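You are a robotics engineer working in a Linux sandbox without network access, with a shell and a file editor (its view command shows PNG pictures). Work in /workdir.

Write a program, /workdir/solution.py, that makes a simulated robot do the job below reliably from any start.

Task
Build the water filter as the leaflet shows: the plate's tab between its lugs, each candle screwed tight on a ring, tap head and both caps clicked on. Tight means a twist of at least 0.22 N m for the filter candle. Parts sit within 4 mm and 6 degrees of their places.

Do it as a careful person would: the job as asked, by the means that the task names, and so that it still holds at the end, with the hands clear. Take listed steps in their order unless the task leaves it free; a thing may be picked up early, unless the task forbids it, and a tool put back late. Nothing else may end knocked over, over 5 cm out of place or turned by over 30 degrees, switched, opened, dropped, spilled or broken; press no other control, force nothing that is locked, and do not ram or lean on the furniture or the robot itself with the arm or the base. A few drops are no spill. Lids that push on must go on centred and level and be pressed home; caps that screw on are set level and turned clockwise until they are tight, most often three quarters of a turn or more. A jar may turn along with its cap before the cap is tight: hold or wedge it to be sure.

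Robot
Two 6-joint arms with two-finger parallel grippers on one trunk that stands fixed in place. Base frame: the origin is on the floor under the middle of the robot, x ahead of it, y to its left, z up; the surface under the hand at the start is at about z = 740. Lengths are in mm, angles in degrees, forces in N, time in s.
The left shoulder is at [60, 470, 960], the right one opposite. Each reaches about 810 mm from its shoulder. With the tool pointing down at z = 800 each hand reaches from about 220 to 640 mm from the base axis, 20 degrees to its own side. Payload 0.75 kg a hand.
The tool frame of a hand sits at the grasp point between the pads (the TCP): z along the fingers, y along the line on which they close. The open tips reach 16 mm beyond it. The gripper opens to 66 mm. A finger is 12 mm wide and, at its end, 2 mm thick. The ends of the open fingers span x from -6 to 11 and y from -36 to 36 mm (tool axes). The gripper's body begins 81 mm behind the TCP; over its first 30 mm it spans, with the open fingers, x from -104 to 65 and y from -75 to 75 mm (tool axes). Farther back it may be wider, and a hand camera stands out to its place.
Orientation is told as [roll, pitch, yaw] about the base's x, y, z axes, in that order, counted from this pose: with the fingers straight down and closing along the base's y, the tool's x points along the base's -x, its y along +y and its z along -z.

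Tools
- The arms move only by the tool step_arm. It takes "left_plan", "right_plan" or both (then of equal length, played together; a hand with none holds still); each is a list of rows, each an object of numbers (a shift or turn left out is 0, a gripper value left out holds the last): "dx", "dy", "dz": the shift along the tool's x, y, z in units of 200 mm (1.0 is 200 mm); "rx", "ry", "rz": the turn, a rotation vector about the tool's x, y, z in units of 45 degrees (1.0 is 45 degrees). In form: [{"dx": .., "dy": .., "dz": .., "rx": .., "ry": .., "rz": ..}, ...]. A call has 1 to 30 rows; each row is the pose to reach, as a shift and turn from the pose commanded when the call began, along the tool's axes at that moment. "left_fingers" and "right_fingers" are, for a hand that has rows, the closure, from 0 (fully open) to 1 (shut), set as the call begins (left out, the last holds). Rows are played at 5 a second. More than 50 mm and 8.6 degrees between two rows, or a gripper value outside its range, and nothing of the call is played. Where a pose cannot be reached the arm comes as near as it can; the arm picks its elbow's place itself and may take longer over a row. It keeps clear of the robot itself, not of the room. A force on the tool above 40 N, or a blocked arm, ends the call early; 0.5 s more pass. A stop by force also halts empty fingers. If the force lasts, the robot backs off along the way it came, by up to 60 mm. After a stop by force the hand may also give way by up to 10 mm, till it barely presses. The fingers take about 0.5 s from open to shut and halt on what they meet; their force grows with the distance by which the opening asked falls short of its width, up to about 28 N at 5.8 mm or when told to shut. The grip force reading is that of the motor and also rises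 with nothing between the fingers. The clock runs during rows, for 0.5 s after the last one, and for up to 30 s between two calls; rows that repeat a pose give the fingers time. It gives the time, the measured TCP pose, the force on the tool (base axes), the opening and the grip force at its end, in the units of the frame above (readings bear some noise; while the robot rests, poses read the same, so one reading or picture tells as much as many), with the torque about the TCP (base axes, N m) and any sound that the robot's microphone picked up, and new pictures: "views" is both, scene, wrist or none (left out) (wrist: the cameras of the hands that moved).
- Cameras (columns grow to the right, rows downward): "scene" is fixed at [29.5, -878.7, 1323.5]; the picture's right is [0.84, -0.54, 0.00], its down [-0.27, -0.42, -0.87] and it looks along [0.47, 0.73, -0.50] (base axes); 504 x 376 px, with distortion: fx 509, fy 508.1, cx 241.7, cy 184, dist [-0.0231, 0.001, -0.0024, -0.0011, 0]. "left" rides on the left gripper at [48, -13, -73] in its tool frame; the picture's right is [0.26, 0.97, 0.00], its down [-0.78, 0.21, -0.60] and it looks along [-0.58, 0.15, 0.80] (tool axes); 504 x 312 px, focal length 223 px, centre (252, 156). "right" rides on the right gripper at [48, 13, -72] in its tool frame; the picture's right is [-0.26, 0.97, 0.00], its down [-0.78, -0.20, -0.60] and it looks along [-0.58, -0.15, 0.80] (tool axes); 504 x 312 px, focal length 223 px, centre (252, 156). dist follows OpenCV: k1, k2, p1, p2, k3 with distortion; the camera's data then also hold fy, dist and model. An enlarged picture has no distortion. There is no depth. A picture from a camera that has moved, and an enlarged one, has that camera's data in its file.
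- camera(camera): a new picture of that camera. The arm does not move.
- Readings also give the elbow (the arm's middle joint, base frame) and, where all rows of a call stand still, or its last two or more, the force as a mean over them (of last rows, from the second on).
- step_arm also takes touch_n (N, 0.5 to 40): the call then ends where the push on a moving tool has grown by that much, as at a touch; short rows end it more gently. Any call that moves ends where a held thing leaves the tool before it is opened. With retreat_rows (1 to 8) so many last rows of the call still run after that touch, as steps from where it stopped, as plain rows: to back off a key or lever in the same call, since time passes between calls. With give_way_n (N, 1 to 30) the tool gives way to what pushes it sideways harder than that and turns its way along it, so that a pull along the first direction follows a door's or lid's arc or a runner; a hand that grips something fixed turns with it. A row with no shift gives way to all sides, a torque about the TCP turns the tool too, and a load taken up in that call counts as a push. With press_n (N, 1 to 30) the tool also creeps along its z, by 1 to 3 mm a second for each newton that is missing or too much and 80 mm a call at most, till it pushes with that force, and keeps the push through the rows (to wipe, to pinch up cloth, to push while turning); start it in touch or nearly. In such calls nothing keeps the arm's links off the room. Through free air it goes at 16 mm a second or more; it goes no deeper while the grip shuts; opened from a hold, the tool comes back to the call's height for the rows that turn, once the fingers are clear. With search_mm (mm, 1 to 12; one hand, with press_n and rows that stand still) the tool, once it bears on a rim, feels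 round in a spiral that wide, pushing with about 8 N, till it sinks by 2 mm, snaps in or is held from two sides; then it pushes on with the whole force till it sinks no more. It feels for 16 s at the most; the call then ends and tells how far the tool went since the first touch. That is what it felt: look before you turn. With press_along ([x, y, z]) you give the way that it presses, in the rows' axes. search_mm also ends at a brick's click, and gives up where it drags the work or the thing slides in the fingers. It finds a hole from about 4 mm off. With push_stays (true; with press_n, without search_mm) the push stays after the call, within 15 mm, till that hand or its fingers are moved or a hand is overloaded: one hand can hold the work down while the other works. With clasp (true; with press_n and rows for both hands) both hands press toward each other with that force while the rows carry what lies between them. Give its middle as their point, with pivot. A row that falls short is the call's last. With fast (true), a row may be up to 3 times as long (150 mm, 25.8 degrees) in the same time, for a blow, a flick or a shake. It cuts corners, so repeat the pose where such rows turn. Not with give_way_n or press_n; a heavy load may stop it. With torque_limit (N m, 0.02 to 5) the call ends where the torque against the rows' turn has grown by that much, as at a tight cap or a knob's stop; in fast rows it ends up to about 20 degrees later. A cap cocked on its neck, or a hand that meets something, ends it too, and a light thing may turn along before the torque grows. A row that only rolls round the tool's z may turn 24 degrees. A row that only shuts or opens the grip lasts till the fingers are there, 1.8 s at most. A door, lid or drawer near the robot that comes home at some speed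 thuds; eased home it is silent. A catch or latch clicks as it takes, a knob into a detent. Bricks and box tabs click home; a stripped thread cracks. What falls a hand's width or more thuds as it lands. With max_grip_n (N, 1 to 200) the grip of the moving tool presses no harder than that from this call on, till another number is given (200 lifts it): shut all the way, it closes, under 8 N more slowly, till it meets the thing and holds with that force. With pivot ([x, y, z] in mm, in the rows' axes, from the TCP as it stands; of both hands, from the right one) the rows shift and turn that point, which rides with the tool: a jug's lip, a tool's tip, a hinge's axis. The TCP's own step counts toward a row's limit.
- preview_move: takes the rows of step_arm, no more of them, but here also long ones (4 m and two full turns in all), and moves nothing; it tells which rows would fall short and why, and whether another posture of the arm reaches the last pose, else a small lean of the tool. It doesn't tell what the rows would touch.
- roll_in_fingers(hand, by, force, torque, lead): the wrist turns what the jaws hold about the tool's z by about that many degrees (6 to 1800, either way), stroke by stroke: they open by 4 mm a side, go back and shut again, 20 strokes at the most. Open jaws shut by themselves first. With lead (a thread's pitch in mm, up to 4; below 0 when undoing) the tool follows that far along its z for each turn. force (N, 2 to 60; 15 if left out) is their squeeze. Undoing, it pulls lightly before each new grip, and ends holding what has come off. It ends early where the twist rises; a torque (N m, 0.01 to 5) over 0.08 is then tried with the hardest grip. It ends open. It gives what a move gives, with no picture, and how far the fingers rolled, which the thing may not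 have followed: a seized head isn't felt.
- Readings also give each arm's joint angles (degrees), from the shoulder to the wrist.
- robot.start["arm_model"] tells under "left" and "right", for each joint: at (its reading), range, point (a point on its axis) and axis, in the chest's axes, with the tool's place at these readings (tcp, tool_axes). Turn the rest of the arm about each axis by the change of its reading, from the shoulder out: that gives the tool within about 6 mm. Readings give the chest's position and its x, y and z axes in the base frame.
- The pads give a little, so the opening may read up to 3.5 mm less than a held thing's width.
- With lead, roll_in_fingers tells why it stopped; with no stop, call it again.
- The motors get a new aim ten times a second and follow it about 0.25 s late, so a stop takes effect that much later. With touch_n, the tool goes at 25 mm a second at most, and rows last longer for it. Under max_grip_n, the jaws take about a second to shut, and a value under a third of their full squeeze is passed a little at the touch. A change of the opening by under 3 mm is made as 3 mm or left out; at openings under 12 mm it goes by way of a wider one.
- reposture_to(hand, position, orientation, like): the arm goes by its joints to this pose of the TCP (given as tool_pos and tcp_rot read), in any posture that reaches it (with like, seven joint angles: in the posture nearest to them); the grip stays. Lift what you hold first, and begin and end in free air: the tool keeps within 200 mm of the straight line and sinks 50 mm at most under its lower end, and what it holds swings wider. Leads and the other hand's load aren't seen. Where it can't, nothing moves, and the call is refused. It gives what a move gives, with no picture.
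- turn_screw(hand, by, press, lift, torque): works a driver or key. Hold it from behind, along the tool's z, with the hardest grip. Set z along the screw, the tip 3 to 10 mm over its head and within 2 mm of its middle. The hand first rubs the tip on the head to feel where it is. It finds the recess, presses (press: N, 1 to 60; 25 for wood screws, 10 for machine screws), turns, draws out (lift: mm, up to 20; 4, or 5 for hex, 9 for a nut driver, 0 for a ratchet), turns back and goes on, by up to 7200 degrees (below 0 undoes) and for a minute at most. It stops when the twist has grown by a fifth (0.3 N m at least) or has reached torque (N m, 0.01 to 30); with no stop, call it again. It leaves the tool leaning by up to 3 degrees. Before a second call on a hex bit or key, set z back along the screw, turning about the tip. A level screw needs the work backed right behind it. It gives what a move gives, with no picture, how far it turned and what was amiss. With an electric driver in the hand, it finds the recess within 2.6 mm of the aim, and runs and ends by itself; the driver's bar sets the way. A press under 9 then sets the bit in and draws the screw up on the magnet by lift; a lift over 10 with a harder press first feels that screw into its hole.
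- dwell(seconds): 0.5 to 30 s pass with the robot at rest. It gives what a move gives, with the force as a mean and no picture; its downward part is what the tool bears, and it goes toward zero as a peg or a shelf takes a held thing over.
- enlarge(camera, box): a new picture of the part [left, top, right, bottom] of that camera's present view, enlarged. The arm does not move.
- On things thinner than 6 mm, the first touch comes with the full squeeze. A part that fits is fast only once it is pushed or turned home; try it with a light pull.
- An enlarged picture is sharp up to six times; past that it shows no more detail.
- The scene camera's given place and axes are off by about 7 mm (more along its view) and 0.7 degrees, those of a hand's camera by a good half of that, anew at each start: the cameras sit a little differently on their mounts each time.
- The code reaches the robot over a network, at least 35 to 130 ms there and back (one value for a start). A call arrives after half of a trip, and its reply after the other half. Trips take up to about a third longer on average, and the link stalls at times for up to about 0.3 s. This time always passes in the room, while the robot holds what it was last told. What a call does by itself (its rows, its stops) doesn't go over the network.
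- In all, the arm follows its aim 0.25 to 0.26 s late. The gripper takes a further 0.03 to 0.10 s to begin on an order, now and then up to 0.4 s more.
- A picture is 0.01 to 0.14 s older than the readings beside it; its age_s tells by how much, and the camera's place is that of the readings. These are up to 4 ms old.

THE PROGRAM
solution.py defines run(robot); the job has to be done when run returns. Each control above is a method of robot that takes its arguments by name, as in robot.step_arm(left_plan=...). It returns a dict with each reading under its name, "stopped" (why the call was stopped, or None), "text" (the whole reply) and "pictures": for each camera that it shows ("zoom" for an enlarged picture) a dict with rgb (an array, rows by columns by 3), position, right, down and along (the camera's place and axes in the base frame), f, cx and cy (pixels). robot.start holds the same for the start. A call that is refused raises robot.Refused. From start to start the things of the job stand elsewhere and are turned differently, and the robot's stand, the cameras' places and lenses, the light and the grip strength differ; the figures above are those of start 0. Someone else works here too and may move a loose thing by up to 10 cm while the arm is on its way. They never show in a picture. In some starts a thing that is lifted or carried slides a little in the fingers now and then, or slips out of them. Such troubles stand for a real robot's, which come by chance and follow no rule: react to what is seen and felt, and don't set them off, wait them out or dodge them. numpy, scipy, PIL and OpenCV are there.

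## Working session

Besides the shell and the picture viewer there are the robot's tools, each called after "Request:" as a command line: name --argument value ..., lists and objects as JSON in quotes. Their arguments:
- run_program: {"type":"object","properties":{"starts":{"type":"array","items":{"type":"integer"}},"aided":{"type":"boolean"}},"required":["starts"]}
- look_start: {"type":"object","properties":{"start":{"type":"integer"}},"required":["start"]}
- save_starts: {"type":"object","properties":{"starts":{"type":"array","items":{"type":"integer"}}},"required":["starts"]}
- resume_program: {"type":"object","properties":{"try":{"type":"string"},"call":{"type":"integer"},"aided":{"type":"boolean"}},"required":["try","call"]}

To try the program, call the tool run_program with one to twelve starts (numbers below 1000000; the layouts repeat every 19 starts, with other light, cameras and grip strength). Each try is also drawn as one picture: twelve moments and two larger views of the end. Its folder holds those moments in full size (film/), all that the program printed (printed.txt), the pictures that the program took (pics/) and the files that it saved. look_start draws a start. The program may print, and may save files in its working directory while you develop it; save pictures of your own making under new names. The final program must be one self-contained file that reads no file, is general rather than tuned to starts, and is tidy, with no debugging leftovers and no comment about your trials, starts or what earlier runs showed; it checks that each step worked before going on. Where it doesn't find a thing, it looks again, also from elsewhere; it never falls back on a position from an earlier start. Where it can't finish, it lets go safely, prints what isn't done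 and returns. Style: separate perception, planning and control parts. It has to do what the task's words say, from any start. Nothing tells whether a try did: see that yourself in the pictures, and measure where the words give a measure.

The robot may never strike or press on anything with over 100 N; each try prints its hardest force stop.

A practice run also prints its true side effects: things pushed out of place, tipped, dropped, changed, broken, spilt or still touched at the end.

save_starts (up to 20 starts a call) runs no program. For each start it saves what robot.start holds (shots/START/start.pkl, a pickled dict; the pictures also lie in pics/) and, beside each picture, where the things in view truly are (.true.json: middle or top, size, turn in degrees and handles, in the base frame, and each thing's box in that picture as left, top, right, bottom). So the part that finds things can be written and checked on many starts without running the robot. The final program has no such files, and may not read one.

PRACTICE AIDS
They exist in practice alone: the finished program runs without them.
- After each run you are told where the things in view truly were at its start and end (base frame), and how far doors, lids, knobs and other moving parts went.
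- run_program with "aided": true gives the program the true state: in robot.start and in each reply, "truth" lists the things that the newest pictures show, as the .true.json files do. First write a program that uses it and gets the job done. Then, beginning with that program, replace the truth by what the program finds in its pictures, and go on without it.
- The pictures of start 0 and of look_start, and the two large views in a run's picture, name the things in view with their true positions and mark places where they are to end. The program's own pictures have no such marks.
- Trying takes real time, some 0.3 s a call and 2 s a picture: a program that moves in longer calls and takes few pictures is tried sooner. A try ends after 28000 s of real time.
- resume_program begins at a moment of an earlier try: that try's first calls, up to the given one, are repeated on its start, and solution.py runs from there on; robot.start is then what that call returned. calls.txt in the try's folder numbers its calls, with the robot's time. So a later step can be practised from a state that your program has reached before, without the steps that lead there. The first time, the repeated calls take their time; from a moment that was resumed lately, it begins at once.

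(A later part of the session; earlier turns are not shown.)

```bash
cd /workdir; cat src2/move.py src2/watch.py
```

```text
from watch import *

# =============================================================================
# Control: moving about and looking
# =============================================================================

# Sides, tilts and rolls of the looks at the tank that bring out an arm's errors.
CALIBRATION_LOOKS = [(0, 10, 0), (-30, 20, 70), (30, 30, -70), (20, 10, 130), (-20, 10, -130)]
TWO_SIDES = [(-20.0, 10.0, 50.0), (20.0, 10.0, -50.0)]
TABLE_MIDDLE, TABLE_HALF = vec(500.0, 0.0, BOARD_TOP), (260.0, 620.0)


class Scout:
    """The two arms as they move about and look. Only one moves at a time, while the other is parked."""

    def __init__(self, robot):
        self.left, self.right = Arm(robot, "left"), Arm(robot, "right")
        self.arms, self.room = (self.right, self.left), Room()
        self.watcher, self.parked = Watcher(self.room, self.arms), set()

    def _go(self, arm, q):
        if q is None:
            raise Setback(f"a pose is beyond the {arm.side} arm's reach")
        arm.fix_aim()
        arm.follow(route(self.room, arm, q), learn=arm.held is None)

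    def park(self, arm):
        if arm not in self.parked:
            self._go(arm, posture(arm, pose([310.0, arm.linkage.shoulder[1] * 0.9, 1110.0], tool_axes(0.0))))
            self.parked.add(arm)

    def travel(self, arm, q):
        self.park(self.left if arm is self.right else self.right)
        self.parked.discard(arm)
        self._go(arm, q)

    def look(self, arm, point, distance, wish=(0.0, 10.0, 0.0)):
        if arm.held is None:
            arm.open()
        self.travel(arm, find_look(self.room, arm, point, distance, wish))

    def arm_for(self, point):
        """The arm that is best placed to look at a point."""
        return min(self.arms, key=lambda arm: span(arm, point) + 60.0 * (arm in self.parked) + 300.0 * (arm.held is not None))

    # ----- calibrating

    def spot_tank(self, arm):
        """Finds the tank and its turn with an arm that is not calibrated yet."""
        tank = self.room.the("tank")
        for x, y in ((450.0, 0.0), (560.0, -150.0), (560.0, 150.0)):
            self.look(arm, vec(x, y, 800.0), 480.0, (0.0, 20.0, 0.0))
            sweep = Sweep([arm.photograph()], self.room.ground)
            for _, T in sweep.candidates(tank.shape, turns_of(pose(), 90.0), TABLE_MIDDLE, (240.0, 360.0), 2):
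                near_side = unit((arm.linkage.shoulder - place_of(T)) * [1.0, 1.0, 0.0]) * 50.0
                self.look(arm, apply(T, tank.shape.centre) + near_side, 380.0)
                fit = self.watcher.sight_tank(arm, turns_of(T, 90.0), 50.0)
                if fit is not None:
                    tank.expect(slid(pose(UP * BOARD_TOP), fit.pose), STANDING)
                    return self.watcher.calibration.add(arm, tank.stay, fit)
        raise Setback("the tank is not to be seen")

    def calibrate(self, arm):
        """Looks at the tank from several sides, and at last from the first again to be sure that it kept still."""
        tank, calibration = self.room.the("tank"), self.watcher.calibration
        arm.feel_empty_grip()
        arm.open()
        if not tank.stay.sightings:
            self.spot_tank(arm)
        postures = [find_look(self.room, arm, apply(tank.pose, [30.0, 0.0, 120.0]), 330.0, wish) for wish in CALIBRATION_LOOKS]
        seen_from = []

        def sight(q, steady):
            self.travel(arm, q)
            fit = self.watcher.sight_tank(arm, [tank.pose], 45.0 if len(seen_from) < 2 else 25.0)
            if fit is not None and norm(apply(fit.pose, tank.shape.centre) - tank.centre) < steady:
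                calibration.add(arm, tank.stay, fit)
                seen_from.append(q)
                return True
            return False

        missed = [q for q in postures if not sight(q, 15.0 if len(seen_from) > 2 else 60.0)]
        for q in missed if len(seen_from) > 2 else ():
            sight(q, 15.0)
        if len(seen_from) < 4 or not sight(seen_from[0], 4.0):
            calibration.forget(arm)
            tank.renew()
            raise Setback("the tank has not kept still in the pictures")

    # ----- searching

    def sweep(self, points, distance=350.0):
        """Looks down on each of some points."""
        views = []
        for arm in sorted(self.arms, key=lambda arm: arm in self.parked):
            for point in [point for point in points if (point[1] > 0.0) == (arm is self.left)]:
                try:
                    self.look(arm, point, distance, (0.0, 0.0, 0.0))
                    views.append(arm.photograph())
                except Setback:
                    self.back_off(arm)
        return views

    def identify(self, part, guesses):
        """Looks at a part from two sides where a search has proposed it; tells whether it is there."""
        centre = apply(guesses[0], part.shape.centre)
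        arm, distance = self.arm_for(centre), max(260.0, 2.4 * part.shape.size)
        seen = 0
        for wish in TWO_SIDES + [(0.0, 0.0, 0.0)]:
            if seen < 2:
                self.look(arm, centre, distance, wish)
                seen += self.watcher.measure(arm, part, 8.0, 10.0) if seen else self.watcher.identify(arm, part, guesses)
        if seen == 2:
            part.lost = False
            self.take_rest(part)
        return seen == 2

    def study(self, arm, part):
        """Measures a part from three sides."""
        part.renew()
        for wish in ((0.0, 0.0, 0.0), (20.0, 10.0, 80.0), (-20.0, 10.0, -80.0)):
            self.look(arm, part.centre, 2.0 * part.shape.size, wish)
            if not self.watcher.measure(arm, part, 20.0, 8.0):
                part.lost = True
                raise Setback(f"the {part.kind} is not where it was")

    def take_rest(self, part):
        """Trusts the level of the board or the table more than the pictures for a part that stands on it."""
        foot = place_of(part.pose)
        levels = self.room.ground(foot) + vec(0.0, HOLDERS[part.kind][1] if part.kind in HOLDERS else 0.0)
        level = levels[np.abs(levels - foot[2]).argmin()]
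        if part.lean < 3.0 and abs(foot[2] - level) < 3.5:
            part.rests_like(pose(UP * level), STANDING)
            self.watcher.calibration.solve()

    def search_stack(self, views, middle, half):
        """Looks for the tank with all that has been fitted to it, as one thing."""
        room, tank = self.room, self.room.the("tank")
        whole = Part("tank", tank.pose, joined([(part.shape, inverse(tank.pose) @ part.pose) for part in room.stack()]))
        for guesses in Sweep(views, room.ground).proposals("tank", whole.shape, middle, half, 2, False):
            if self.identify(whole, guesses) and whole.lean < 8.0:
                room.move_stack(tank.pose, whole.pose, [tank])
                tank.expect(whole.stay.expected, whole.stay.spread)
                tank.stay.pose = whole.pose
                for part in room.stack():
                    part.lost = False
                return

    def search(self, views, middle, half, thorough):
        """Looks for the lost parts within a rectangle of the table, first in some views and then from close by."""
        room = self.room
        if room.the("tank").lost:
            self.search_stack(views, middle, half)
        sweep = Sweep(views, room.ground)
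        for shape, T in room.things() + [room.leaflet]:
            sweep.explain(shape, T)
        for kind in dict.fromkeys(INVENTORY[1:]):
            lost = [part for part in room.of_kind(kind) if part.lost and not part.seat]
            for guesses in sweep.proposals(kind, SHAPES[kind], middle, half, len(lost) + 2, thorough) if lost else ():
                if self.identify(lost[0], guesses):
                    sweep.explain(lost[0].shape, lost.pop(0).pose)
                if not lost:
                    break

    def table_points(self, ys):
        rows = (330.0, 470.0, 610.0)
        return [vec(x, y, BOARD_TOP) for k, y in enumerate(ys) for x in (rows if k % 2 else rows[::-1])]

    def survey(self):
        """Finds the board and the parts on it."""
        room = self.room
        views = self.sweep(self.table_points((110.0, 280.0, 450.0, -450.0, -280.0, -110.0)))
        room.board = find_board(views, place_of(room.the("tank").pose))
        self.search(views, place_of(room.board), BOARD_HALF + [40.0, 110.0], False)
        self.find_lost()
        room.holders = [(HOLDERS[part.kind][0], part.stay) for part in room.parts if part.kind in HOLDERS]

    def find_lost(self):
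        """Looks round the place where a lost part was last, and failing that all over the table."""
        for part in self.room.parts:
            if part.lost and not part.seat and part.centre[:2].any():
                middle = vec(*part.centre[:2], BOARD_TOP)
                self.search(self.sweep(middle + circle(90.0, count=4)), middle, (170.0, 170.0), True)
        if any(part.lost for part in self.room.parts):
            views = self.sweep(self.table_points((90.0, 260.0, 430.0, 580.0, -760.0, -600.0, -430.0, -260.0, -90.0)), 320.0)
            self.search(views, TABLE_MIDDLE - [0.0, 100.0, 0.0], (260.0, 760.0), True)
        for part in self.room.parts:
            if part.lost:
                raise Setback(f"the {part.kind} is not to be found")

    def back_off(self, arm):
        """Draws the hand back from whatever it is close to: along the fingers if it is empty, else upwards."""
        if free_gap(self.room, arm, arm.joints) < 15.0 or not arm.aim_known:
            away = -axis_of(arm.tool) if arm.held is None else UP
            with contextlib.suppress(Setback):
                arm.glide(shifted(arm.tool, away * 35.0), step=10.0)
from haul import *
from find import *

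# =============================================================================
# Perception: measuring the parts with the hands' cameras
# =============================================================================

GOOD_FIT = 0.36
UNCALIBRATED = vec(30.0, 30.0, 30.0, 5.0, 5.0, 8.0)
IN_HAND_SPREAD = vec(3.0, 0.8, 3.0, 2.0, 5.0, 2.5)


class Watcher:
    """Keeps the room's poses and the arms' calibration true to the pictures."""

    def __init__(self, room, arms):
        self.room, self.calibration = room, Calibration(arms)

    def _prepared(self, view, arm, part):
        """The view, told what may hide the part; through a clear part the lines of other things show, too."""
        view.blockers = self.room.things([part, arm.held])
        if arm.held not in (None, part):
            view.blockers.append((arm.held.shape, view.pose @ inverse(arm.mount) @ arm.in_hand))
        for shape, T in view.blockers if part.shape.clear else ():
            view.hide_edges(shape, T, 2.0)
        return view

    def view_of(self, arm, part, T, margin):
        return self._prepared(arm.photograph(apply(T, part.shape.hull), margin), arm, part)

    def share_seen(self, arm, part, tool):
        """The share of a part's edges that the camera would show at this tool pose."""
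        edges = Edges(part.shape, part.pose, self._prepared(arm.placed(arm.lens, tool), arm, part))
        return len(edges.points) / max(edges.total, 1)

    def _is_other(self, arm, part, fit):
        """Whether a fit has found another part of the same kind."""
        twins = [other for other in self.room.of_kind(part.kind) if other not in (part, arm.held) and not other.lost]
        return any(norm(other.centre - apply(fit.pose, part.shape.centre)) < 20.0 for other in twins)

    def sight_tank(self, arm, guesses, slack):
        """The fit of the tank and of its turn in the view of an arm that may not be calibrated yet, or None."""
        tank = self.room.the("tank")
        view = self.view_of(arm, tank, guesses[0], slack + 10.0)
        fit = best_fit(tank.shape, guesses, view, slack, UNCALIBRATED)
        if len(guesses) > 1:
            fit = best_fit(tank.shape, turns_of(fit.pose, 12.0), view, 4.0, UNCALIBRATED)
        return fit if fit.score > GOOD_FIT + 0.06 else None

    def identify(self, arm, part, guesses):
        """Tells whether the part has about one of these poses, and if so takes that for its pose."""
        view = self.view_of(arm, part, guesses[0], 30.0)
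        lying = [T for T in guesses if 60.0 < angle_between(axis_of(T), UP) < 120.0]
        guesses = guesses + [turned(T, rot_z(180.0), apply(T, part.shape.centre)) for T in lying]
        if part.kind in KEYED:
            guesses = turns_of(guesses[0], 120.0)
        fits = [best_fit(part.shape, [T], view, 16.0, vec(15, 15, 5, 6, 6, 8), reach=4.0) for T in guesses]
        if part.kind == "plate":
            fit = max(fits, key=lambda fit: tab_score(fit.pose, view))
            fit.score *= tab_score(fit.pose, view) > CHANCE
        else:
            fit = max(fits, key=lambda fit: fit.gain * (1.2 if angle_between(axis_of(fit.pose), UP) < 10.0 else 1.0))
        if fit.score < GOOD_FIT + 0.04 or fit.share < 0.3 or self._is_other(arm, part, fit):
            return False
        part.expect(fit.pose, LOOSE)
        self.calibration.add(arm, part.stay, fit)
        return True

    def measure(self, arm, part, slack=8.0, steady=3.0):
        """Looks for a part within some slack of its pose. Where it has moved more than steady, a new stay begins."""
        view = self.view_of(arm, part, part.pose, slack + 4.0)
        spread = np.r_[slack, slack, part.stay.spread[2:5] + [0.8, 0.4, 0.4], 5.0]
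        fit = best_fit(part.shape, [part.pose], view, slack, spread, reach=part.stay.spread[3] / 3.0)
        if fit.score < GOOD_FIT or self._is_other(arm, part, fit):
            return False
        if part.kind == "plate":
            here, *elsewhere = [tab_score(T, view) for T in turns_of(fit.pose, 120.0)]
            if max(elsewhere) > max(GOOD_FIT, 2.0 * here):
                return False
        if norm(apply(fit.pose, part.shape.centre) - part.centre) > steady:
            part.renew(fit.pose)
        self.calibration.add(arm, part.stay, fit)
        return True

    def missing_neighbours(self, arm, point):
        """The tall parts near a point that the camera should show where they are believed to be, but does not."""
        picture, missing = arm.photograph(), []
        for part in self.room.parts:
            if part is not arm.held and not part.lost and not part.seat and part.shape.size > 50.0 \
                    and norm((part.centre - point)[:2]) < 200.0 + part.shape.size:
                view = self._prepared(arm.placed(picture, arm.tool), arm, part)
                edges = Edges(part.shape, part.pose, view)
                if len(edges.points) > 0.6 * edges.total and \
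                        best_fit(part.shape, [part.pose], view, 10.0, STANDING).score < GOOD_FIT - 0.06:
                    missing.append(part)
        return missing

    def measure_in_hand(self, arm):
        """Finds how the held part lies between the fingers."""
        part = arm.held
        view = self.view_of(arm, part, arm.tool @ arm.in_hand, 10.0)
        tool = arm.tool
        T = tool @ arm.in_hand
        stiffness = stiffness_along(tool, IN_HAND_SPREAD)
        pads = apply(tool, [PAD_MIDDLE, 0.0, 6.0])
        fit = best_fit(part.shape, [T], view, 4.0, stiffness, apply(inverse(T), pads))
        if fit.share < 0.2:
            return False
        if fit.score < GOOD_FIT + 0.08:
            slips = [shifted(turned(T, rot(tool[:3, 1] * angle), pads), -UP * sink)
                     for angle in (0, -10, 10, -22, 22, -36, 36) for sink in (0.0, 7.0)]
            other = best_fit(part.shape, slips, view, 12.0, stiffness, apply(inverse(T), pads))
            fit = other if other.score > fit.score + 0.08 and other.share > 0.2 else fit
        if fit.score > GOOD_FIT - 0.06:
            arm.in_hand = inverse(tool) @ fit.pose
        return fit.score > GOOD_FIT - 0.06
```

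```bash
cd /workdir; cat src2/plan.py src2/haul.py
```

```text
from room import *

# =============================================================================
# Planning: grasps, seats and places to set things down
# =============================================================================

FINGERTIP, PAD_MIDDLE, WALL_THICKNESS = 16.4, 3.0, 3.4


class Grasp:
    """A tool pose in a part's frame. Grasps of one family differ only by a turn about the part's axis."""

    def __init__(self, family, T, width):
        self.family, self.pose, self.width = family, T, width
        self.tilt = angle_between(axis_of(T), -UP)
        self.opening = min(max(width + 18.0, 36.0), FULL_OPENING)
        self.on_wall = width == WALL_THICKNESS

    def drawn_back(self, tool, distance=50.0):
        """The tool pose from which the fingers come: straight above a wall, or else back along the fingers."""
        return shifted(tool, UP * (distance + 10.0) if self.on_wall else -axis_of(tool) * distance)


def tool_at(point, depth, azimuth, tilt, across=PAD_MIDDLE):
    """The tool pose that has a point between its pads, at some depth behind the fingertips."""
    R = tool_axes(azimuth, tilt)
    return pose(point - R @ [across, 0.0, FINGERTIP - depth], R)


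def top_grasps(lowest, depth, width, most=55, across=PAD_MIDDLE):
    """Grasps across a round part from above, with the fingertips down to the given height on it."""
    tilts = [tilt for tilt in range(-55, 56, 5) if abs(tilt) <= most and (tilt % 10 == 0 or abs(tilt) > 30)]
    heights = {tilt: lowest + depth * bearing(tilt)[0] + 5.0 * abs(bearing(tilt)[1]) for tilt in tilts}
    return [Grasp(("top", lowest, tilt), tool_at(UP * heights[tilt], depth, azimuth, tilt, across), width)
            for tilt in tilts for azimuth in range(0, 360, 15)]


def body_grasps(height, depth, width):
    """Grasps across a round part at a slant, to turn it over."""
    return [Grasp(("body", side * tilt), tool_at(UP * height, depth, azimuth, side * tilt), width)
            for tilt in (20, 35, 45, 55, 70, 90, 110, 135, 150) for side in (-1, 1) for azimuth in range(0, 360, 15)]


def wall_grasps(radius, top, depth, skip=0):
    """Grasps on the wall of an open vessel, leaning along the rim."""
    return [Grasp(("wall", side, tilt),
                  tool_at(bearing(angle) * radius + UP * (top - depth / 2 * bearing(tilt)[0]), depth / 2, angle + side, tilt),
                  WALL_THICKNESS)
            for tilt in (-30, -15, 0, 15, 25, 35, 45, 52) for side in (-90, 90) for angle in range(skip, 361 - max(skip, 1), 10)]


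GRASPS = {
    "tank": wall_grasps(79.8, 185.0, 44.0, skip=40),
    "barrel": wall_grasps(80.0, 135.0, 26.0),
    "plate": top_grasps(27.0, 16.0, 13.4),
    "lid": top_grasps(15.0, 7.0, 55.6),
    "ring": top_grasps(-1.5, 3.8, 34.0, most=40) + top_grasps(0.3, 2.0, 34.0, most=30),
    "candle": top_grasps(62.0, 18.0, 47.8, most=0, across=0.0) + body_grasps(62.0, 16.0, 47.8),
    "strainer": top_grasps(35.5, 3.5, 47.0) + body_grasps(26.0, 12.0, 56.4),
    "dust cap": top_grasps(2.5, 5.0, 56.0) + body_grasps(8.0, 5.0, 56.0),
    "tap head": top_grasps(13.5, 5.0, 29.4) + body_grasps(18.0, 6.0, 29.4),
    "vent cap": top_grasps(2.5, 6.0, 22.0) + body_grasps(8.0, 6.0, 22.0),
}


def reach_cost(room, arm, part, T, grasp, rise=40.0, elbow=None):
    """How awkward it is to hold the part at pose T with this grasp, and to come and go; None if it can't be done."""
    tool = T @ grasp.pose
    tilt = angle_between(axis_of(tool), -UP)
    if tilt > 57.0 or abs(tool[2, 1]) > 0.45:
        return None
    postures = [posture(arm, X) for X in (tool, shifted(tool, UP * rise), grasp.drawn_back(tool))]
    least = 42.0 if elbow is None else elbow
    if any(q is None or q[2] < least - 6.0 for q in postures) or postures[0][2] < least or np.ptp(postures, axis=0).max() > 60.0:
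        return None
    obstacles, fingers = room.obstacles([part]), 2 * len(FINGER_BALLS)
    points, radii = arm_balls(arm, postures[0], grasp.opening)
    above = points[:, 2] - radii - room.ground(points)
    if above[:fingers].min() < -1.2:
        return None
    points[:fingers, 2] += 6.0
    gap = min(above[fingers:].min() - 3.0, gap_to(obstacles, points, radii, 18.0))
    if gap > 2.5:
        gap = min(gap, gap_to([(part.shape, T)], points[fingers:], radii[fingers:], 18.0),
                  gap_to(obstacles, *arm_balls(arm, postures[2], grasp.opening), 18.0))
    if gap <= 2.5:
        return None
    _, _, bent, twist, bend, roll = postures[0]
    bent = min(q[2] for q in postures)
    return (18.0 - gap + 0.12 * tilt + 12.0 * abs(tool[2, 1]) + 0.25 * max(0.0, 70.0 - bent) + 0.6 * max(0.0, 48.0 - bent)
            + 0.03 * abs(twist) + 0.3 * max(0.0, 30.0 - bend) + 0.015 * abs(roll) + 0.1 * max(0.0, abs(roll) - 130.0))


def ways_to_take(room, arm, part, T, grasps=None, **limits):
    """The grasps that work on the part at pose T, with their costs, best first."""
    costs = [(reach_cost(room, arm, part, T, grasp, **limits), grasp) for grasp in grasps or GRASPS[part.kind]]
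    return sorted([way for way in costs if way[0] is not None], key=lambda way: way[0])


class Goal:
    """Where a part is to go: a pose, or any turn of it about its own axis."""

    def __init__(self, T, any_turn, rise=40.0, most_tilt=180.0):
        self.pose, self.any_turn, self.rise, self.most_tilt = T, any_turn, rise, most_tilt
        self.known = {}

    def way(self, room, arm, part, grasp):
        """The cost and the tool pose of the best way to get there with this grasp, or None."""
        key = arm.side, grasp.family if self.any_turn else grasp
            poses = [self.pose @ pose(R=rot_z(a)) for a in (range(0, 360, 15) if self.any_turn else [0])]
            ways = [(reach_cost(room, arm, part, T, grasp, self.rise), T @ grasp.pose)
                    for T in poses if grasp.tilt <= self.most_tilt]
            self.known[key] = min([way for way in ways if way[0] is not None], key=lambda way: way[0], default=None)


def way_as_held(room, arm, goal):
    """The way to a goal for a part as it lies in the hand; the fingers may come to rest a little before the part does."""
    grasp = Grasp(None, inverse(arm.in_hand), arm.grasp.width)
    for height in (0.0, 3.0, 6.0):
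        way = Goal(shifted(goal.pose, UP * height), goal.any_turn, goal.rise, goal.most_tilt + 6.0).way(room, arm, arm.held, grasp)
        if way is not None:
            return way
    return None


class Transfer:
    """One arm takes a part with a grasp and brings it to a goal, where the tool has the given pose."""

    def __init__(self, cost, arm, grasp, goal, tool):
        self.cost, self.arm, self.grasp, self.goal, self.tool = cost, arm, grasp, goal, tool

    @property
    def result(self):
        return self.tool @ inverse(self.grasp.pose)


def best_transfer(room, arm, part, ways, goal):
    best = None
    for cost, grasp in ways:
        if best is not None and cost >= best.cost:
            break
        way = goal.way(room, arm, part, grasp)
        if way is not None and (best is None or cost + way[0] < best.cost):
            best = Transfer(cost + way[0], arm, grasp, goal, way[1])
    return best


def free_spots(room, part):
    """Level places on the board and on the table beside it where the part fits, each with its gap to other things."""
    radius = part.shape.rings[:, 2].max()
    x, y = np.meshgrid(np.arange(-270.0, 151.0, 10.0), np.arange(-1000.0, 401.0, 10.0))
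    x, y = x.ravel(), y.ravel()
    foot = min(radius, 25.0) + 8.0
    to_edges = np.sort(BOARD_HALF - np.abs(np.c_[x, y]))
    on_board = (to_edges[:, 0] > foot) & (to_edges[:, 1] > radius)
    beside = (y < -BOARD_HALF[1] - radius - 15.0) & (y > TABLE_SEAM + foot + 15.0) & (x > -200.0 + radius)
    beside |= (y < TABLE_SEAM - foot - 15.0) & (x > -280.0 + radius)
    spots = apply(room.board, np.c_[x, y, np.where(on_board, 0.0, TABLE_TOP - BOARD_TOP)][on_board | beside])
    gaps = np.full(len(spots), 60.0)
    for shape, T in [*room.things([part]), *room.reserved]:
        outline = outline_of(shape, T)
        offsets = spots[:, None, :2] - outline
        sides = np.roll(outline, -1, axis=0) - outline
        inside = (sides[:, 0] * offsets[..., 1] - sides[:, 1] * offsets[..., 0] > 0.0).all(1)
        elbow_room = 25.0 * (shape is SHAPES["tank"])
        gaps = np.minimum(gaps, np.linalg.norm(offsets, axis=2).min(1) * ~inside - radius - elbow_room)
    return spots[gaps > 7.0], gaps[gaps > 7.0]


def spread_out(spots, costs, apart, count):
    """The cheapest spots that lie some way apart."""
    chosen = []
    for k in np.argsort(costs):
        if len(chosen) < count and all(norm(spots[k] - spots[j]) >= apart for j in chosen):
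            chosen.append(k)
    return chosen


def span(arm, points):
    return np.linalg.norm((points - arm.linkage.shoulder)[..., :2], axis=-1)


def fits_at(room, part, T, gap=6.0):
    skin = apply(T, part.shape.skin)
    return gap_to(room.obstacles([part]), skin, np.zeros(len(skin))) > gap


def seat_goal(room, seat):
    return Goal(room.seat_pose(seat), seat.kind not in KEYED, seat.rise, 7.0 if seat.screws else 21.0 if seat.clicks or seat.kind == "barrel" else 41.0)


def grasp_in_seat(room, arm, part, seat):
    """The best grasp with which to press or screw a part that has entered its seat."""
    most_tilt = seat_goal(room, seat).most_tilt
    ways = ways_to_take(room, arm, part, part.pose, [grasp for grasp in GRASPS[part.kind] if grasp.tilt <= most_tilt])
    if not ways:
        raise Setback(f"the {part.kind} cannot be taken where it sits")
    return ways[0][1]


def resting_goals(room, arm, builder, part, lean, count):
    """Goals for a part at this lean, where the arm can leave it and the builder can take it."""
    spots, gaps = free_spots(room, part)
    costs = np.maximum(span(builder, spots), 450.0) + 1.5 * np.maximum(span(arm, spots) - 580.0, 0.0) - 1.5 * gaps
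    costs += 0.1 * np.linalg.norm(spots - part.centre, axis=1) + 2.0 * np.maximum(300.0 - span(builder, spots), 0.0)
    for k in spread_out(spots, costs, 35.0, count):
        for yaw in range(0, 360, 30) if lean or part.kind in KEYED else [0]:
            T = rest_pose(part.shape, spots[k], lean, yaw)
            if fits_at(room, part, T):
                yield Goal(T, part.kind not in KEYED)


def next_transfer(room, arms, builder, part, goal):
    """The transfer that brings a part to its goal, or else to a rest from which the way there is shorter; or None.

    With no goal, the part is to stand upright at a rest where the builder can take it with ease.
    """
    ways = {arm: ways_to_take(room, arm, part, part.pose) for arm in arms if span(arm, part.centre) < 900.0}
    direct = goal and best_transfer(room, builder, part, ways.get(builder, []), goal)
    if direct is not None and direct.cost < 30.0:
        return direct
    best = (np.inf, None) if direct is None else (direct.cost - 12.0, direct)
    for lean in sorted((0.0, *OTHER_RESTS.get(part.kind, ()))):
        if best[1] is not None and lean or lean > part.lean + 15.0:
            break
        for arm in [arm for arm in ways if ways[arm]]:
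            for rest in resting_goals(room, arm, builder, part, lean, 2 if lean else 5):
                first = best_transfer(room, arm, part, ways[arm], rest)
                if first is not None and first.cost < best[0]:
                    onward = onward_cost(room, builder, part, rest.pose, goal)
                    best = min(best, (first.cost + onward, first), key=lambda option: option[0])
    return best[1]


def onward_cost(room, builder, part, T, goal):
    """The cost of the builder's next transfer from pose T, or a high one that grows with what is left to do."""
    lean = angle_between(axis_of(T), UP)
    ways = ways_to_take(room, builder, part, T)
    if lean < 1.0 and goal is None and ways:
        return ways[0][0]
    if lean < 1.0 and goal is not None:
        onward = best_transfer(room, builder, part, ways, goal)
        if onward is not None:
            return onward.cost
    costs = [cost for cost, grasp in ways if grasp.tilt < 56.0]
    return 100.0 + lean + min(costs, default=50.0 + span(builder, place_of(T)) / 5.0)
from plan import *
from scipy.ndimage import gaussian_filter1d
from scipy.sparse import csgraph, csr_matrix

# =============================================================================
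# Planning: sliding the tank, which is too heavy to carry, to where one arm can reach all over it
# =============================================================================

TANK_RADIUS, TRAY = 89.0, (vec(80.0, -39.0), vec(164.5, 39.0))
LANE_GRID = np.arange(-120.0, 111.0, 10.0), np.arange(-720.0, 201.0, 10.0), np.arange(0.0, 360.0, 7.5)
LEAST_ELBOW = 42.0


def footprint_gap(points):
    """How far points in the tank's frame are from the ground that it covers."""
    to_tray = np.linalg.norm(points - np.clip(points, *TRAY), axis=-1)
    return np.minimum(np.linalg.norm(points, axis=-1) - TANK_RADIUS, to_tray)


def site_cost(room, arm, T):
    """How awkward it would be to build on the tank at this pose; infinite unless it stands wholly on the table."""
    middle, socket = span(arm, apply(T, [np.zeros(3), SOCKET]))
    on_table = room.on_board(apply(T, SHAPES["tank"].hull))[:, 1].max() < -BOARD_HALF[1] - 4.0
    backed = room.on_board(apply(T, SOCKET))[0] > -BOARD_HALF[0] - 20.0
    return abs(middle - 375.0) + max(abs(socket - 380.0) - 70.0, 0.0) if on_table and backed else np.inf


def is_building_site(room, arm, tank):
    return tank.lean < 1.5 and site_cost(room, arm, tank.pose) < 55.0


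class Lane:
    """The cheapest way for the tank to a building site, round what is fixed and through few loose parts."""

    def __init__(self, room, builder, arms):
        self.room, self.tank = room, room.the("tank")
        x, y, yaw = np.meshgrid(*LANE_GRID, indexing="ij")
        self.states = np.stack([x, y, yaw], -1).reshape(-1, 3)
        spots = apply(room.board, self.states * [1.0, 1.0, 0.0])
        toll = 1.0 + np.maximum(np.min([span(arm, spots) for arm in arms], axis=0) - 670.0, 0.0) / 15.0
        held = [part for part in room.parts if any(norm((place_of(stay.pose) - part.centre)[:2]) < 8.0 for _, stay in room.holders)]
        self.loose = [part for part in room.parts if part is not self.tank and part not in held]
        gaps = self._gaps(room.things([self.tank, *self.loose]) + [room.leaflet], self.states)
        toll += 2.0 * ramp(gaps, 32.0, 8.0) ** 2 + 30.0 * ramp(gaps, 8.0, 0.0)
        for part in self.loose:
            toll += ramp(self._gaps([(part.shape, part.pose)], self.states), 30.0, 12.0) * (0.8 + 3.0 * (part.kind in KEYED))
        self.path = self._cheapest(toll, builder, np.abs(span(builder, spots) - 375.0) < 30.0)

    def _gaps(self, things, states):
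        """For each state (x, y and turn in the board's frame) how far the tank is from the nearest thing."""
        gaps = np.full(len(states), 60.0)
        for shape, T in things:
            outline = outline_of(shape, inverse(self.room.board) @ T)
            near = np.nonzero((np.abs(states[:, :2] - outline.mean(0)) < np.ptp(outline, axis=0) / 2 + 230.0).all(1))[0]
            cosine, sine = np.cos(np.radians(states[near, 2])), np.sin(np.radians(states[near, 2]))
            for point in np.vstack([outline, outline.mean(0)]):
                dx, dy = (point - states[near, :2]).T
                gaps[near] = np.minimum(gaps[near], footprint_gap(np.c_[cosine * dx + sine * dy, cosine * dy - sine * dx]))
        return gaps

    def _cheapest(self, toll, builder, in_reach):
        number = np.arange(len(toll)).reshape([len(axis) for axis in LANE_GRID])
        here, there, costs = [], [], []
        for step in [step for step in itertools.product((-1, 0, 1), repeat=3) if step > (0, 0, 0)]:
            a, b = number.ravel(), np.roll(number, step, (0, 1, 2)).ravel()
            joined_up = np.abs(self.states[a, :2] - self.states[b, :2]).max(1) < 15.0
            here, there = here + [a[joined_up]], there + [b[joined_up]]
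            length = norm(step[:2]) + 1.0 * abs(step[2]) if any(step[:2]) else 3.0
            costs.append(5.0 * length * (toll[here[-1]] + toll[there[-1]]))
        graph = csr_matrix((np.concatenate(costs), (np.concatenate(here), np.concatenate(there))), (len(toll),) * 2)
        T = inverse(self.room.board) @ self.tank.pose
        start = np.r_[T[:2, 3], yaw_of(T)]
        first = np.argmin(np.linalg.norm(self.states[:, :2] - start[:2], axis=1) + np.abs(wrap(self.states[:, 2] - start[2])))
        totals, previous = csgraph.dijkstra(graph, False, first, return_predecessors=True)
        ends = np.nonzero(in_reach & (self.states[:, 1] < -BOARD_HALF[1] - TANK_RADIUS))[0]
        totals = totals[ends] + 40.0 * toll[ends]
        best = np.inf, None
        for k in np.argsort(totals):
            if totals[k] < best[0]:
                extra = site_cost(self.room, builder, shifted(self.pose_at(self.states[ends[k]]), [0.0, 14.0, 0.0]))
                best = min(best, (totals[k] + 4.0 * extra + 1000.0 * (extra > 30.0), ends[k]), key=lambda end: end[0])
        if best[1] is None:
            raise Setback("there is no place to build the filter")
        way = [best[1]]
        while previous[way[-1]] >= 0:
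            way.append(previous[way[-1]])
        path = np.vstack([start, self.states[way[-2::-1]]])
        path[:, 2] = np.degrees(np.unwrap(np.radians(path[:, 2])))
        return np.vstack([gaussian_filter1d(path, 1.3, axis=0, mode="nearest")[1:-1], path[-1]])

    def pose_at(self, state):
        """The tank's pose in a state, at the height at which it stands now."""
        return slid(pose(UP * self.room.ground(place_of(self.tank.pose), 40.0)),
                    self.room.board @ pose([*state[:2], 0.0], rot_z(state[2])))

    def blockers(self):
        """The loose parts that are in the way."""
        return [part for part in self.loose if self._gaps([(part.shape, part.pose)], self.path).min() < 12.0]

    def ground_taken(self):
        return [(self.tank.shape, self.pose_at(state)) for state in [*self.path[:-1:4], self.path[-1]]]

    def on_step(self, T):
        """Whether the tank would hang over the board's edge at this pose."""
        ys = self.room.on_board(apply(T, self.tank.shape.hull))[:, 1]
        return self.room.on_board(place_of(T))[1] < 45.0 - BOARD_HALF[1] and ys.max() > -BOARD_HALF[1] - 4.0

    def _stretch(self, arm, grasp, poses):
        """The cost of each step for as long as the arm can go along with this grasp."""
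        before, q, costs = self.tank.pose, posture(arm, self.tank.pose @ grasp.pose), []
        for T in poses:
            last, q = q, posture(arm, T @ grasp.pose)
            if q is None or q[2] < LEAST_ELBOW or np.abs(q - last).max() > 20.0:
                break
            pull, lever = unit(place_of(T) - place_of(before)), unit((T[:3, :3] @ place_of(grasp.pose)) * [1.0, 1.0, 0.0])
            costs.append(5.0 * (1.0 - pull @ lever) + 8.0 * norm(np.cross(pull, lever)) + 0.3 * max(0.0, 60.0 - q[2]))
            before = T
        return costs

    def next_drag(self, arms):
        """The arm, the grasp and the tank's poses for the best first stretch of the lane."""
        room, tank, best = self.room, self.tank, (np.inf, None)
        poses = [self.pose_at(state) for state in self.path]
        for arm in arms:
            for cost, grasp in ways_to_take(room, arm, tank, tank.pose, rise=0.0, elbow=LEAST_ELBOW):
                steps = self._stretch(arm, grasp, poses)
                options = [(0.5 * cost + np.mean(steps[:n]) + 200.0 / n * (n < len(poses)) + 30.0 * self.on_step(poses[n - 1]), n)
                           for n in range(min(3, len(poses)), len(steps) + 1)]
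                for total, n in sorted(options):
                    if total < best[0] and reach_cost(room, arm, tank, poses[n - 1], grasp, 0.0, LEAST_ELBOW - 6.0) is not None:
                        best = total, (arm, grasp, poses[:n])
        if best[1] is None:
            raise Setback("no arm can slide the tank from where it is")
        return best[1]
```

```bash
cd /workdir; cat src2/room.py src2/arm.py
```

```text
from parts import *
from arm import *

# =============================================================================
# Planning: what is in the way
# =============================================================================

# Balls (x, y, z, radius) that cover a finger, y counted from its pad, and the rest of the hand, in the tool frame.
FINGER_BALLS = np.array([(x, y, z, r) for xs, y, z, r in [
    ((1, 6.5), 1, 14.2, 2.3), ((0, 7), 2.3, 8, 3.2), ((-3, 3, 9), 3.5, 1, 4), ((-5, 2, 9), 6, -8, 6),
    ((-7, 1, 9), 9, -19, 8), ((-8, 9), 12, -32, 11), ((-10, 4, 17), 14, -48, 13), ((-8, 12), 14, -68, 14)] for x in xs])
HAND_BALLS = np.array([(x, y, -98, 19) for x in (-15, 15) for y in (-60, -30, 0, 30, 60)] + [
    (0, 0, -125, 38), (0, 0, -160, 36), (0, 0, -200, 38), (48, -12, -78, 18), (48, 12, -78, 18), (35, 0, -95, 18),
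    (-80, 0, -120, 32), (-50, 0, -135, 24)], float)
FOREARM_RADIUS = 38.0
CRUISE = 900.0  # hand and load travel above this height, which clears the loose parts even if they have been moved

# Furniture: the robot's own stand in the base frame, the leaflet and the wall behind the board in the board's frame.
ROBOT_STAND = Shape(boxes=[("", (-200, -600, 0), (205, 600, 825))])
LEAFLET_STAND, LEAFLET_POSE = Shape(boxes=[("", (0, -60, 0), (150, 600, 330))]), pose([185.0, 0.0, -12.0], rot_y(22.0))
WALL = Shape(boxes=[("", (310, -1000, -12), (500, 1000, 800))])


# How far a part may be from the pose expected of it: shifts (mm) and turns (degrees) along the base axes.
STANDING = vec(30.0, 30.0, 0.6, 0.2, 0.2, 10.0)
SEATED = vec(30.0, 30.0, 1.0, 0.4, 0.4, 10.0)
LOOSE = vec(30.0, 30.0, 6.0, 6.0, 6.0, 10.0)


class Part:
    """A part as far as it is known. It is lost till it has been found, and has a seat once it is fitted."""

    def __init__(self, kind, T, shape=None):
        self.kind, self.shape = kind, shape or SHAPES[kind]
        self.seat, self.lost = None, True
        self.expect(T, LOOSE)

    def expect(self, T, spread):
        """Begins a new stay: earlier sightings no longer tell where the part is."""
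        self.stay = Stay(self.shape, T, spread)

    def renew(self, T=None):
        """Begins a new stay that rests as the last one did, after the part may have slid."""
        T = self.pose if T is None else T
        self.expect(slid(self.stay.expected, T), self.stay.spread)
        self.stay.pose = T

    def rests_like(self, T, spread):
        """Takes the height and the lean that are expected in this stay from pose T."""
        self.stay.expected, self.stay.spread = slid(T, self.pose), spread

    @property
    def pose(self):
        return self.stay.pose

    @property
    def centre(self):
        return apply(self.pose, self.shape.centre)

    @property
    def lean(self):
        return angle_between(axis_of(self.pose), UP)


class Room:
    """What is known to stand on the table."""

    reserved = ()  # shapes and poses that nothing may be set down on

    def __init__(self):
        self.board, self.holders = None, []
        self.parts = [Part(kind, pose(UP * BOARD_TOP)) for kind in INVENTORY]

    def of_kind(self, kind):
        return [part for part in self.parts if part.kind == kind]

    def the(self, kind):
        return self.of_kind(kind)[0]

    def stack(self):
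        return [part for part in self.parts if part.kind == "tank" or part.seat is not None]

    def datum(self):
        """The part of the filter that shows best from above."""
        return [part for part in self.stack() if part.kind in ("tank", "plate", "lid")][-1]

    def move_stack(self, before, after, without=()):
        """Moves the filter's parts along with one of them, which has slid from one pose to another."""
        for part in self.stack():
            if part not in without:
                part.renew(slid(before, after) @ inverse(before) @ part.pose)

    def fog(self):
        """The height up to which the parts that are lost may stand anywhere."""
        return max([(part.pose[2, 3] if part.seat else BOARD_TOP) + part.shape.hull[:, 2].max()
                    for part in self.parts if part.lost], default=TABLE_TOP)

    def seat_pose(self, seat):
        return self.the(seat.carrier).pose @ pose(seat.place)

    def on_board(self, points):
        """The points in the board's frame."""
        return apply(inverse(self.board), points)

    def ground(self, points, margin=0.0):
        """The height of the board or the table under each point."""
        if self.board is None:
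            return np.full(np.shape(points)[:-1], BOARD_TOP)
        over = (np.abs(self.on_board(points)[..., :2]) < BOARD_HALF + np.asarray(margin)[..., None]).all(-1)
        return np.where(over, BOARD_TOP, TABLE_TOP)

    def things(self, without=()):
        return ([(part.shape, part.pose) for part in self.parts if part not in without and not part.lost]
                + [(shape, pose([*stay.pose[:2, 3], BOARD_TOP])) for shape, stay in self.holders])

    @property
    def leaflet(self):
        return LEAFLET_STAND, self.board @ LEAFLET_POSE

    def obstacles(self, without=()):
        behind = [] if self.board is None else [self.leaflet, (WALL, self.board)]
        return self.things(without) + [(ROBOT_STAND, pose())] + behind


def outline_of(shape, T, spacing=12.0):
    """Points round the ground that a shape covers."""
    corners = cv2.convexHull(apply(T, shape.hull)[:, :2].astype(np.float32))[:, 0]
    corners = np.vstack([corners, corners[0]])
    lengths = np.r_[0.0, np.cumsum(np.linalg.norm(np.diff(corners, axis=0), axis=1))]
    steps = np.linspace(0.0, lengths[-1], int(lengths[-1] / spacing) + 8, endpoint=False)
    return np.c_[np.interp(steps, lengths, corners[:, 0]), np.interp(steps, lengths, corners[:, 1])]


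def gap_to(obstacles, points, radii, enough=40.0):
    """The smallest gap between some balls and the obstacles, if it is less than enough."""
    for shape, T in obstacles:
        local = apply(inverse(T), points)
        near = np.linalg.norm(local - shape.centre, axis=1) - radii < shape.size + enough
        if near.any():
            enough = min(enough, float((shape.distance(local[near]) - radii[near]).min()))
    return enough


def arm_balls(arm, q, opening):
    """Centres and radii of the balls that cover the fingers, the hand and the forearm, in that order."""
    elbow, wrist, tool = arm.linkage.chain(q)
    finger = FINGER_BALLS + [0.0, opening / 2, 0.0, 0.0]
    hand = np.vstack([finger, finger * [1, -1, 1, 1], HAND_BALLS])
    forearm = np.linspace(wrist, elbow, 8)[1:]
    return np.vstack([apply(tool, hand[:, :3]), forearm]), np.r_[hand[:, 3], np.full(len(forearm), FOREARM_RADIUS)]


def posture(arm, T):
    """Joint angles for a tool pose, if they are well clear of the joints' ends and of singular postures."""
    q = arm.linkage.inverse(T)
    if q is None:
        return None
    low, high = arm.linkage.limits.T
    inside = ((q > low + 4.0) & (q < high - 4.0)).all()
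    return q if inside and 28.0 < q[2] < 150.0 and abs(q[3]) < 115.0 and q[4] > 14.0 else None


def loaded_balls(arm, q, opening=None, load=None):
    """The arm's balls, and the points of a load (part, pose in the tool frame) or else of what it holds."""
    points, radii = arm_balls(arm, q, arm.opening if opening is None else opening)
    part, in_hand = load or (arm.held, arm.in_hand)
    if part is None:
        return points, radii
    skin = apply(arm.linkage.forward(q) @ in_hand, part.shape.skin)
    return np.vstack([points, skin]), np.r_[radii, np.zeros(len(skin))]


def lowest(arm, q):
    points, radii = loaded_balls(arm, q)
    return float((points[:, 2] - radii).min())


def free_gap(room, arm, q, opening=None, load=None):
    """The gap that the arm and its load have to everything that is known, at this posture."""
    points, radii = loaded_balls(arm, q, opening, load)
    above = float((points[:, 2] - radii - room.ground(points, radii + 10.0)).min())
    return min(above, gap_to(room.obstacles([load[0] if load else arm.held]), points, radii))


def joint_line(a, b, step=4.0):
    count = int(np.abs((b - a) * [1.0, 1.0, 1.0, 0.7, 0.7, 0.55]).max() / step) + 1
    return list(np.linspace(a, b, count + 1)[1:])


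def route(room, arm, goal):
    """A joint path from the arm's posture to the goal that keeps as clear and as high as its two ends allow."""
    start, floor = arm.joints, max(CRUISE, room.fog() + 15.0)
    ends = [(place_of(arm.linkage.forward(q)), min(free_gap(room, arm, q) - 2.0, 28.0)) for q in (start, goal)]

    def clear(a, b):
        for q in joint_line(a, b, 2.0):
            tcp = place_of(arm.linkage.forward(q))
            if free_gap(room, arm, q) < min([28.0] + [gap + 0.1 * norm(tcp - end) for end, gap in ends]):
                return False
            if lowest(arm, q) < floor and min(norm((tcp - end)[:2]) for end, _ in ends) > 70.0:
                return False
        return True

    def ways_out(q):
        """Paths that lift the tool from a posture, higher and higher, drawn in to the shoulder where they must."""
        path, T = [q], arm.linkage.forward(q)
        inward = unit((arm.linkage.shoulder - place_of(T)) * [1.0, 1.0, 0.0])
        yield path
        for _ in range(14):
            for shift in (UP * 30.0, UP * 25.0 + inward * 15.0, UP * 15.0 + inward * 25.0):
                higher = posture(arm, shifted(T, shift))
                if higher is not None and clear(path[-1], higher):
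                    path, T = path + [higher], shifted(T, shift)
                    break
            else:
                return
            yield path

    if clear(start, goal):
        return joint_line(start, goal)
    outs, ins = list(ways_out(start)), list(ways_out(goal))

    def height(path):
        return arm.linkage.forward(path[-1])[2, 3]

    levels = np.arange(min(height(outs[0]), height(ins[0])) + 30.0, max(height(outs[-1]), height(ins[-1])) + 30.0, 30.0)
    tried = set()
    for level in levels:
        out, into = (min(paths, key=lambda path: abs(height(path) - level)) for paths in (outs, ins))
        if (len(out), len(into)) not in tried:
            tried.add((len(out), len(into)))
            if clear(out[-1], into[-1]):
                return out[1:] + joint_line(out[-1], into[-1]) + into[-2::-1]
    rng = np.random.default_rng(0)
    for _ in range(60):
        via = (outs[-1][-1] + ins[-1][-1]) / 2 + rng.normal(size=6) * [15, 15, 15, 5, 10, 5] + [0, -15, 0, 0, 0, 0]
        if posture(arm, arm.linkage.forward(via)) is not None and clear(outs[-1][-1], via) and clear(via, ins[-1][-1]):
            return outs[-1][1:] + joint_line(outs[-1][-1], via) + joint_line(via, ins[-1][-1]) + ins[-1][-2::-1]
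    raise Setback(f"the {arm.side} arm has no free way")


def look_pose(arm, target, distance, R):
    """The tool pose with these axes whose camera has the target at that distance, just short of the fingertips."""
    eye = place_of(arm.mount)
    sight = unit(vec(0.0, 0.0, 62.0) - eye)
    return pose(target - R @ (eye + sight * distance), R)


def find_look(room, arm, target, distance, wish=(0.0, 10.0, 0.0)):
    """A free posture that looks at the target, as near as may be to the wished side, tilt and roll."""
    ahead = heading(target - arm.linkage.shoulder)
    options = [(side, tilt, wish[2] * share, far) for side in (-40, -20, 0, 20, 40) for tilt in range(-20, 61, 10)
               for share in (1.0, 0.5) for far in (1.0, 1.3, 1.7, 2.2)]
    options.sort(key=lambda o: abs(o[0] - wish[0]) / 2 + abs(o[1] - wish[1]) + abs(o[2] - wish[2]) / 3 + 50 * (o[3] - 1))
    for side, tilt, roll, far in options:
        q = posture(arm, look_pose(arm, target, distance * far, tool_axes(ahead + side, tilt) @ rot_z(roll)))
        if q is not None and q[2] > 44.0 and lowest(arm, q) > room.fog() + 20.0 and free_gap(room, arm, q) > 30.0:
            return q
    raise Setback(f"the {arm.side} arm finds no place to look from")
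from kin import *
from calib import *

# =============================================================================
# Control: one arm
# =============================================================================

FULL_OPENING = 66.0
JOINT_STIFFNESS = vec(2.0, 2.8, 5.0, 1.0, 1.0, 0.3)  # N m per degree

# How far (degrees) a command has to lead each joint against friction and the arm's weight, when the joint
# rises and when it falls: a share for each of the arm's three levers, and a constant.
LAGS = np.array([
    [[0, 0, 0, 0.2], [-1.77, -0.66, -0.66, 0.33], [-0.38, -2.34, 0, 0.63], [0, 0, 0, 0.15], [0, 0, -1.1, 0.3], [0, 0, 0, 0.2]],
    [[0, 0, 0, -0.15], [-5.25, -2.79, -2.95, -0.61], [-0.27, -3.76, 0, 0.07], [0, 0, 0, -0.13], [0, 0, -1.1, -0.25],
     [0, 0, 0, -0.15]]])


def angles_to_axes(angles):
    return Rotation.from_euler("xyz", angles, degrees=True).as_matrix() @ FINGERS_DOWN


def axes_to_angles(R):
    return Rotation.from_matrix(R @ FINGERS_DOWN).as_euler("xyz", degrees=True)


def row_for(step):
    return dict(zip(("dx", "dy", "dz", "rx", "ry", "rz"), np.r_[step[:3, 3] / 200.0, rot_log(step[:3, :3]) / 45.0].tolist()))


class Arm:
    """One arm with its gripper and camera. Its tool pose is the true one, as far as the calibration knows it."""

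    def __init__(self, robot, side):
        self.robot, self.side = robot, side
        model, chest = robot.start["arm_model"][side], np.array(robot.start["chest position"])
        self.as_read, self.linkage = Linkage(model, chest), Linkage(model, chest)
        self.held, self.in_hand, self.grasp, self.weight, self.empty_opening = None, None, None, 0.0, 0.0
        self.trim, self.bare_trim, self.sounds = np.zeros((2, 6)), np.zeros((2, 6)), []
        self._note(robot.start)
        self._lose_aim()
        self.lens = View(robot.start["pictures"][side])
        self.given_mount = self.lens.pose = inverse(self.read) @ self.lens.pose
        self.finger_fit = sight_fingers(self.lens, self.opening)
        self.correct(np.zeros(len(ERROR_SPREAD)))

    def correct(self, errors):
        self.errors, self.linkage.offsets = errors, errors[:6]
        self.linkage.base = pose(self.linkage.shoulder + errors[6:9], rot([*errors[9:11], 0.0]))
        self.mount = self.given_mount @ pose(errors[11:14], rot(errors[14:]))

    @property
    def tool(self):
        return self.linkage.forward(self.joints)

    @property
    def clicked(self):
        return any("snap" in sound or "click" in sound for sound in self.sounds)

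    def _note(self, reply):
        self.joints = np.array(reply[self.side + "_joint angles"])[JOINTS]
        self._note_pose(pose(reply[self.side + "_tool_pos"], angles_to_axes(reply[self.side + "_tcp_rot"])))
        self.opening = reply[self.side + "_grip_width"]
        self.force = np.array(reply[self.side + "_contact_force"])
        self.moment = np.array(reply[self.side + "_moment"])
        self.sounds += [line for line in reply.get("text", "").splitlines() if line.startswith("heard")]
        return reply

    def _note_pose(self, read):
        """Takes the joints from the pose as read, which has finer digits than they have."""
        solved = self.as_read.inverse(read)
        self.read = read
        if solved is not None and np.abs(solved - self.joints).max() < 20.0:
            self.joints = solved

    def _lose_aim(self):
        self.aim, self.aim_known = self.read, False

    def lags(self, q):
        """How far each joint's command has to lead the joint, when it rises and when it falls."""
        return LAGS @ np.r_[self.linkage.levers(q), 1.0] + self.trim + self.lead_for(q, UP * self.weight)

    def lead_for(self, q, force):
        """How far the joints' commands have to lead for the TCP to exert a force."""
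        return np.degrees(self.linkage.jacobian(q)[:3].T @ force) / 1000.0 / JOINT_STIFFNESS if force.any() else 0.0

    def fix_aim(self):
        """Gives the arm an absolute command, so that the relative rows start from a known pose. Needs free air."""
        if not self.aim_known:
            aim = self.as_read.forward(self.joints + self.lags(self.joints).mean(0))
            try:
                self._note(self.robot.reposture_to(hand=self.side, position=place_of(aim).tolist(),
                                                   orientation=axes_to_angles(aim[:3, :3]).tolist()))
                self.aim, self.aim_known = aim, True
            except self.robot.Refused:
                pass

    def play(self, commands, **options):
        """Plays joint commands as rows; returns why they were stopped, if they were."""
        poses = [self.aim]
        for command in commands:
            poses += between(poses[-1], self.as_read.forward(command), 48.0, 8.3)
        return self._play_poses(poses, options)

    def roll(self, angle, step=8.3, **options):
        """Turns the tool about its own axis and leaves the rest of the command as it is."""
        count = int(abs(angle) / step) + 1
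        return self._play_poses([self.aim @ pose(R=rot_z(a)) for a in np.linspace(0.0, angle, count + 1)], options)

    def _play_poses(self, poses, options):
        for first in range(1, len(poses), 30):
            rows = [row_for(inverse(self.aim) @ T) for T in poses[first:first + 30]]
            reply = self._note(self.robot.step_arm(**{self.side + "_plan": rows}, **options))
            self.aim = poses[first + len(rows) - 1]
            if reply["stopped"] or "reach" in reply["text"]:
                self._lose_aim()
                return reply["stopped"] or "out of reach"
        return None

    def follow(self, path, learn=False, push=None, **options):
        """Goes along a joint path, with each command led by what friction, weight and a push will take from it."""
        at, way, commands = self.joints, np.zeros(6), []
        for q in path:
            moving = np.abs(q - at) > 0.05
            way = np.where(moving, np.sign(q - at), way)
            rising, falling = self.lags(q)
            side = way.copy()
            if self.weight > 5.0:
                side[1:3] = np.where(way[1:3] == 0, 0.6 * way[2:0:-1], way[1:3])
            lead = (rising + falling + side * (rising - falling)) / 2 + (0.0 if push is None else self.lead_for(q, push))
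            if not commands and len(path) > 1:
                commands.append(at + lead)
            at = np.where(moving, q, at)
            commands.append(at + lead)
        stopped = self.play(commands + commands[-1:], **options)
        if stopped:
            raise Setback(f"the {self.side} arm stopped: {stopped}")
        if learn:
            miss = np.clip(at - self.joints, -0.8, 0.8) * np.abs(way)
            self.trim += 0.3 * miss * np.where([way > 0, way < 0], 1.0, 0.5)

    def line(self, T, step=25.0):
        """The joint path of a straight line to a pose."""
        path = [self.linkage.inverse(X) for X in between(self.tool, T, step, 6.0)]
        if any(q is None for q in path):
            raise Setback(f"a pose is beyond the {self.side} arm's reach")
        return path

    def glide(self, T, step=25.0, **options):
        self.follow(self.line(T, step), **options)

    def settle(self, T, within=0.6, tries=5):
        """Corrects the pose in free air till it is close enough; its height may be less exact."""
        for _ in range(tries):
            miss = difference(T, self.tool)
            if norm(miss[:3] * [1.0, 1.0, 0.4]) < within and norm(miss[3:]) < within:
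                break
            self.glide(T, learn=True)

    def _work_fingers(self, closure, force):
        still = {self.side + "_plan": [{"dx": 0.0}] * 2, self.side + "_fingers": float(closure)}
        if self._note(self.robot.step_arm(**still, max_grip_n=force))["stopped"]:
            self._lose_aim()

    def open(self, width=FULL_OPENING):
        if abs(self.opening - width) > 3.0:
            self._work_fingers(1.0 - min(width, FULL_OPENING) / FULL_OPENING, 200)

    def shut(self, force=200):
        self._work_fingers(1.0, force)

    def feel_empty_grip(self):
        self.shut()
        self.empty_opening = self.opening

    def take(self, part, grasp):
        self.held, self.grasp, self.in_hand, self.bare_trim = part, grasp, inverse(self.tool) @ part.pose, self.trim.copy()
        self.sounds.clear()

    def release(self):
        """Takes all push off the held part and opens the fingers."""
        self.held, self.trim, self.weight = None, self.bare_trim, 0.0
        if self.aim_known:
            self.play([self.joints + self.lags(self.joints).mean(0)] * 2)
        self.open(self.grasp.opening)

    def photograph(self, points=None, margin=0.0):
        """A view from the hand's camera with the fingers masked, enlarged to some points and a margin round them."""
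        self.lens.pose = self.tool @ self.mount
        box = None if points is None else self.lens.box_round(points, margin)
        if box is None:
            view = View(self.robot.camera(camera=self.side)["pictures"][self.side])
        else:
            view = View(self.robot.enlarge(camera=self.side, box=box.tolist())["pictures"]["zoom"])
        self._note_pose(view.pose @ inverse(self.given_mount))
        return self.placed(view, self.tool)

    def placed(self, view, tool):
        """The view as the camera has it at this tool pose."""
        view.pose, view.hidden = tool @ self.mount, np.zeros_like(view.hidden)
        for piece in Fingers(self.opening).pieces():
            view.hide(apply(tool, piece), 0.8)
        return view
```

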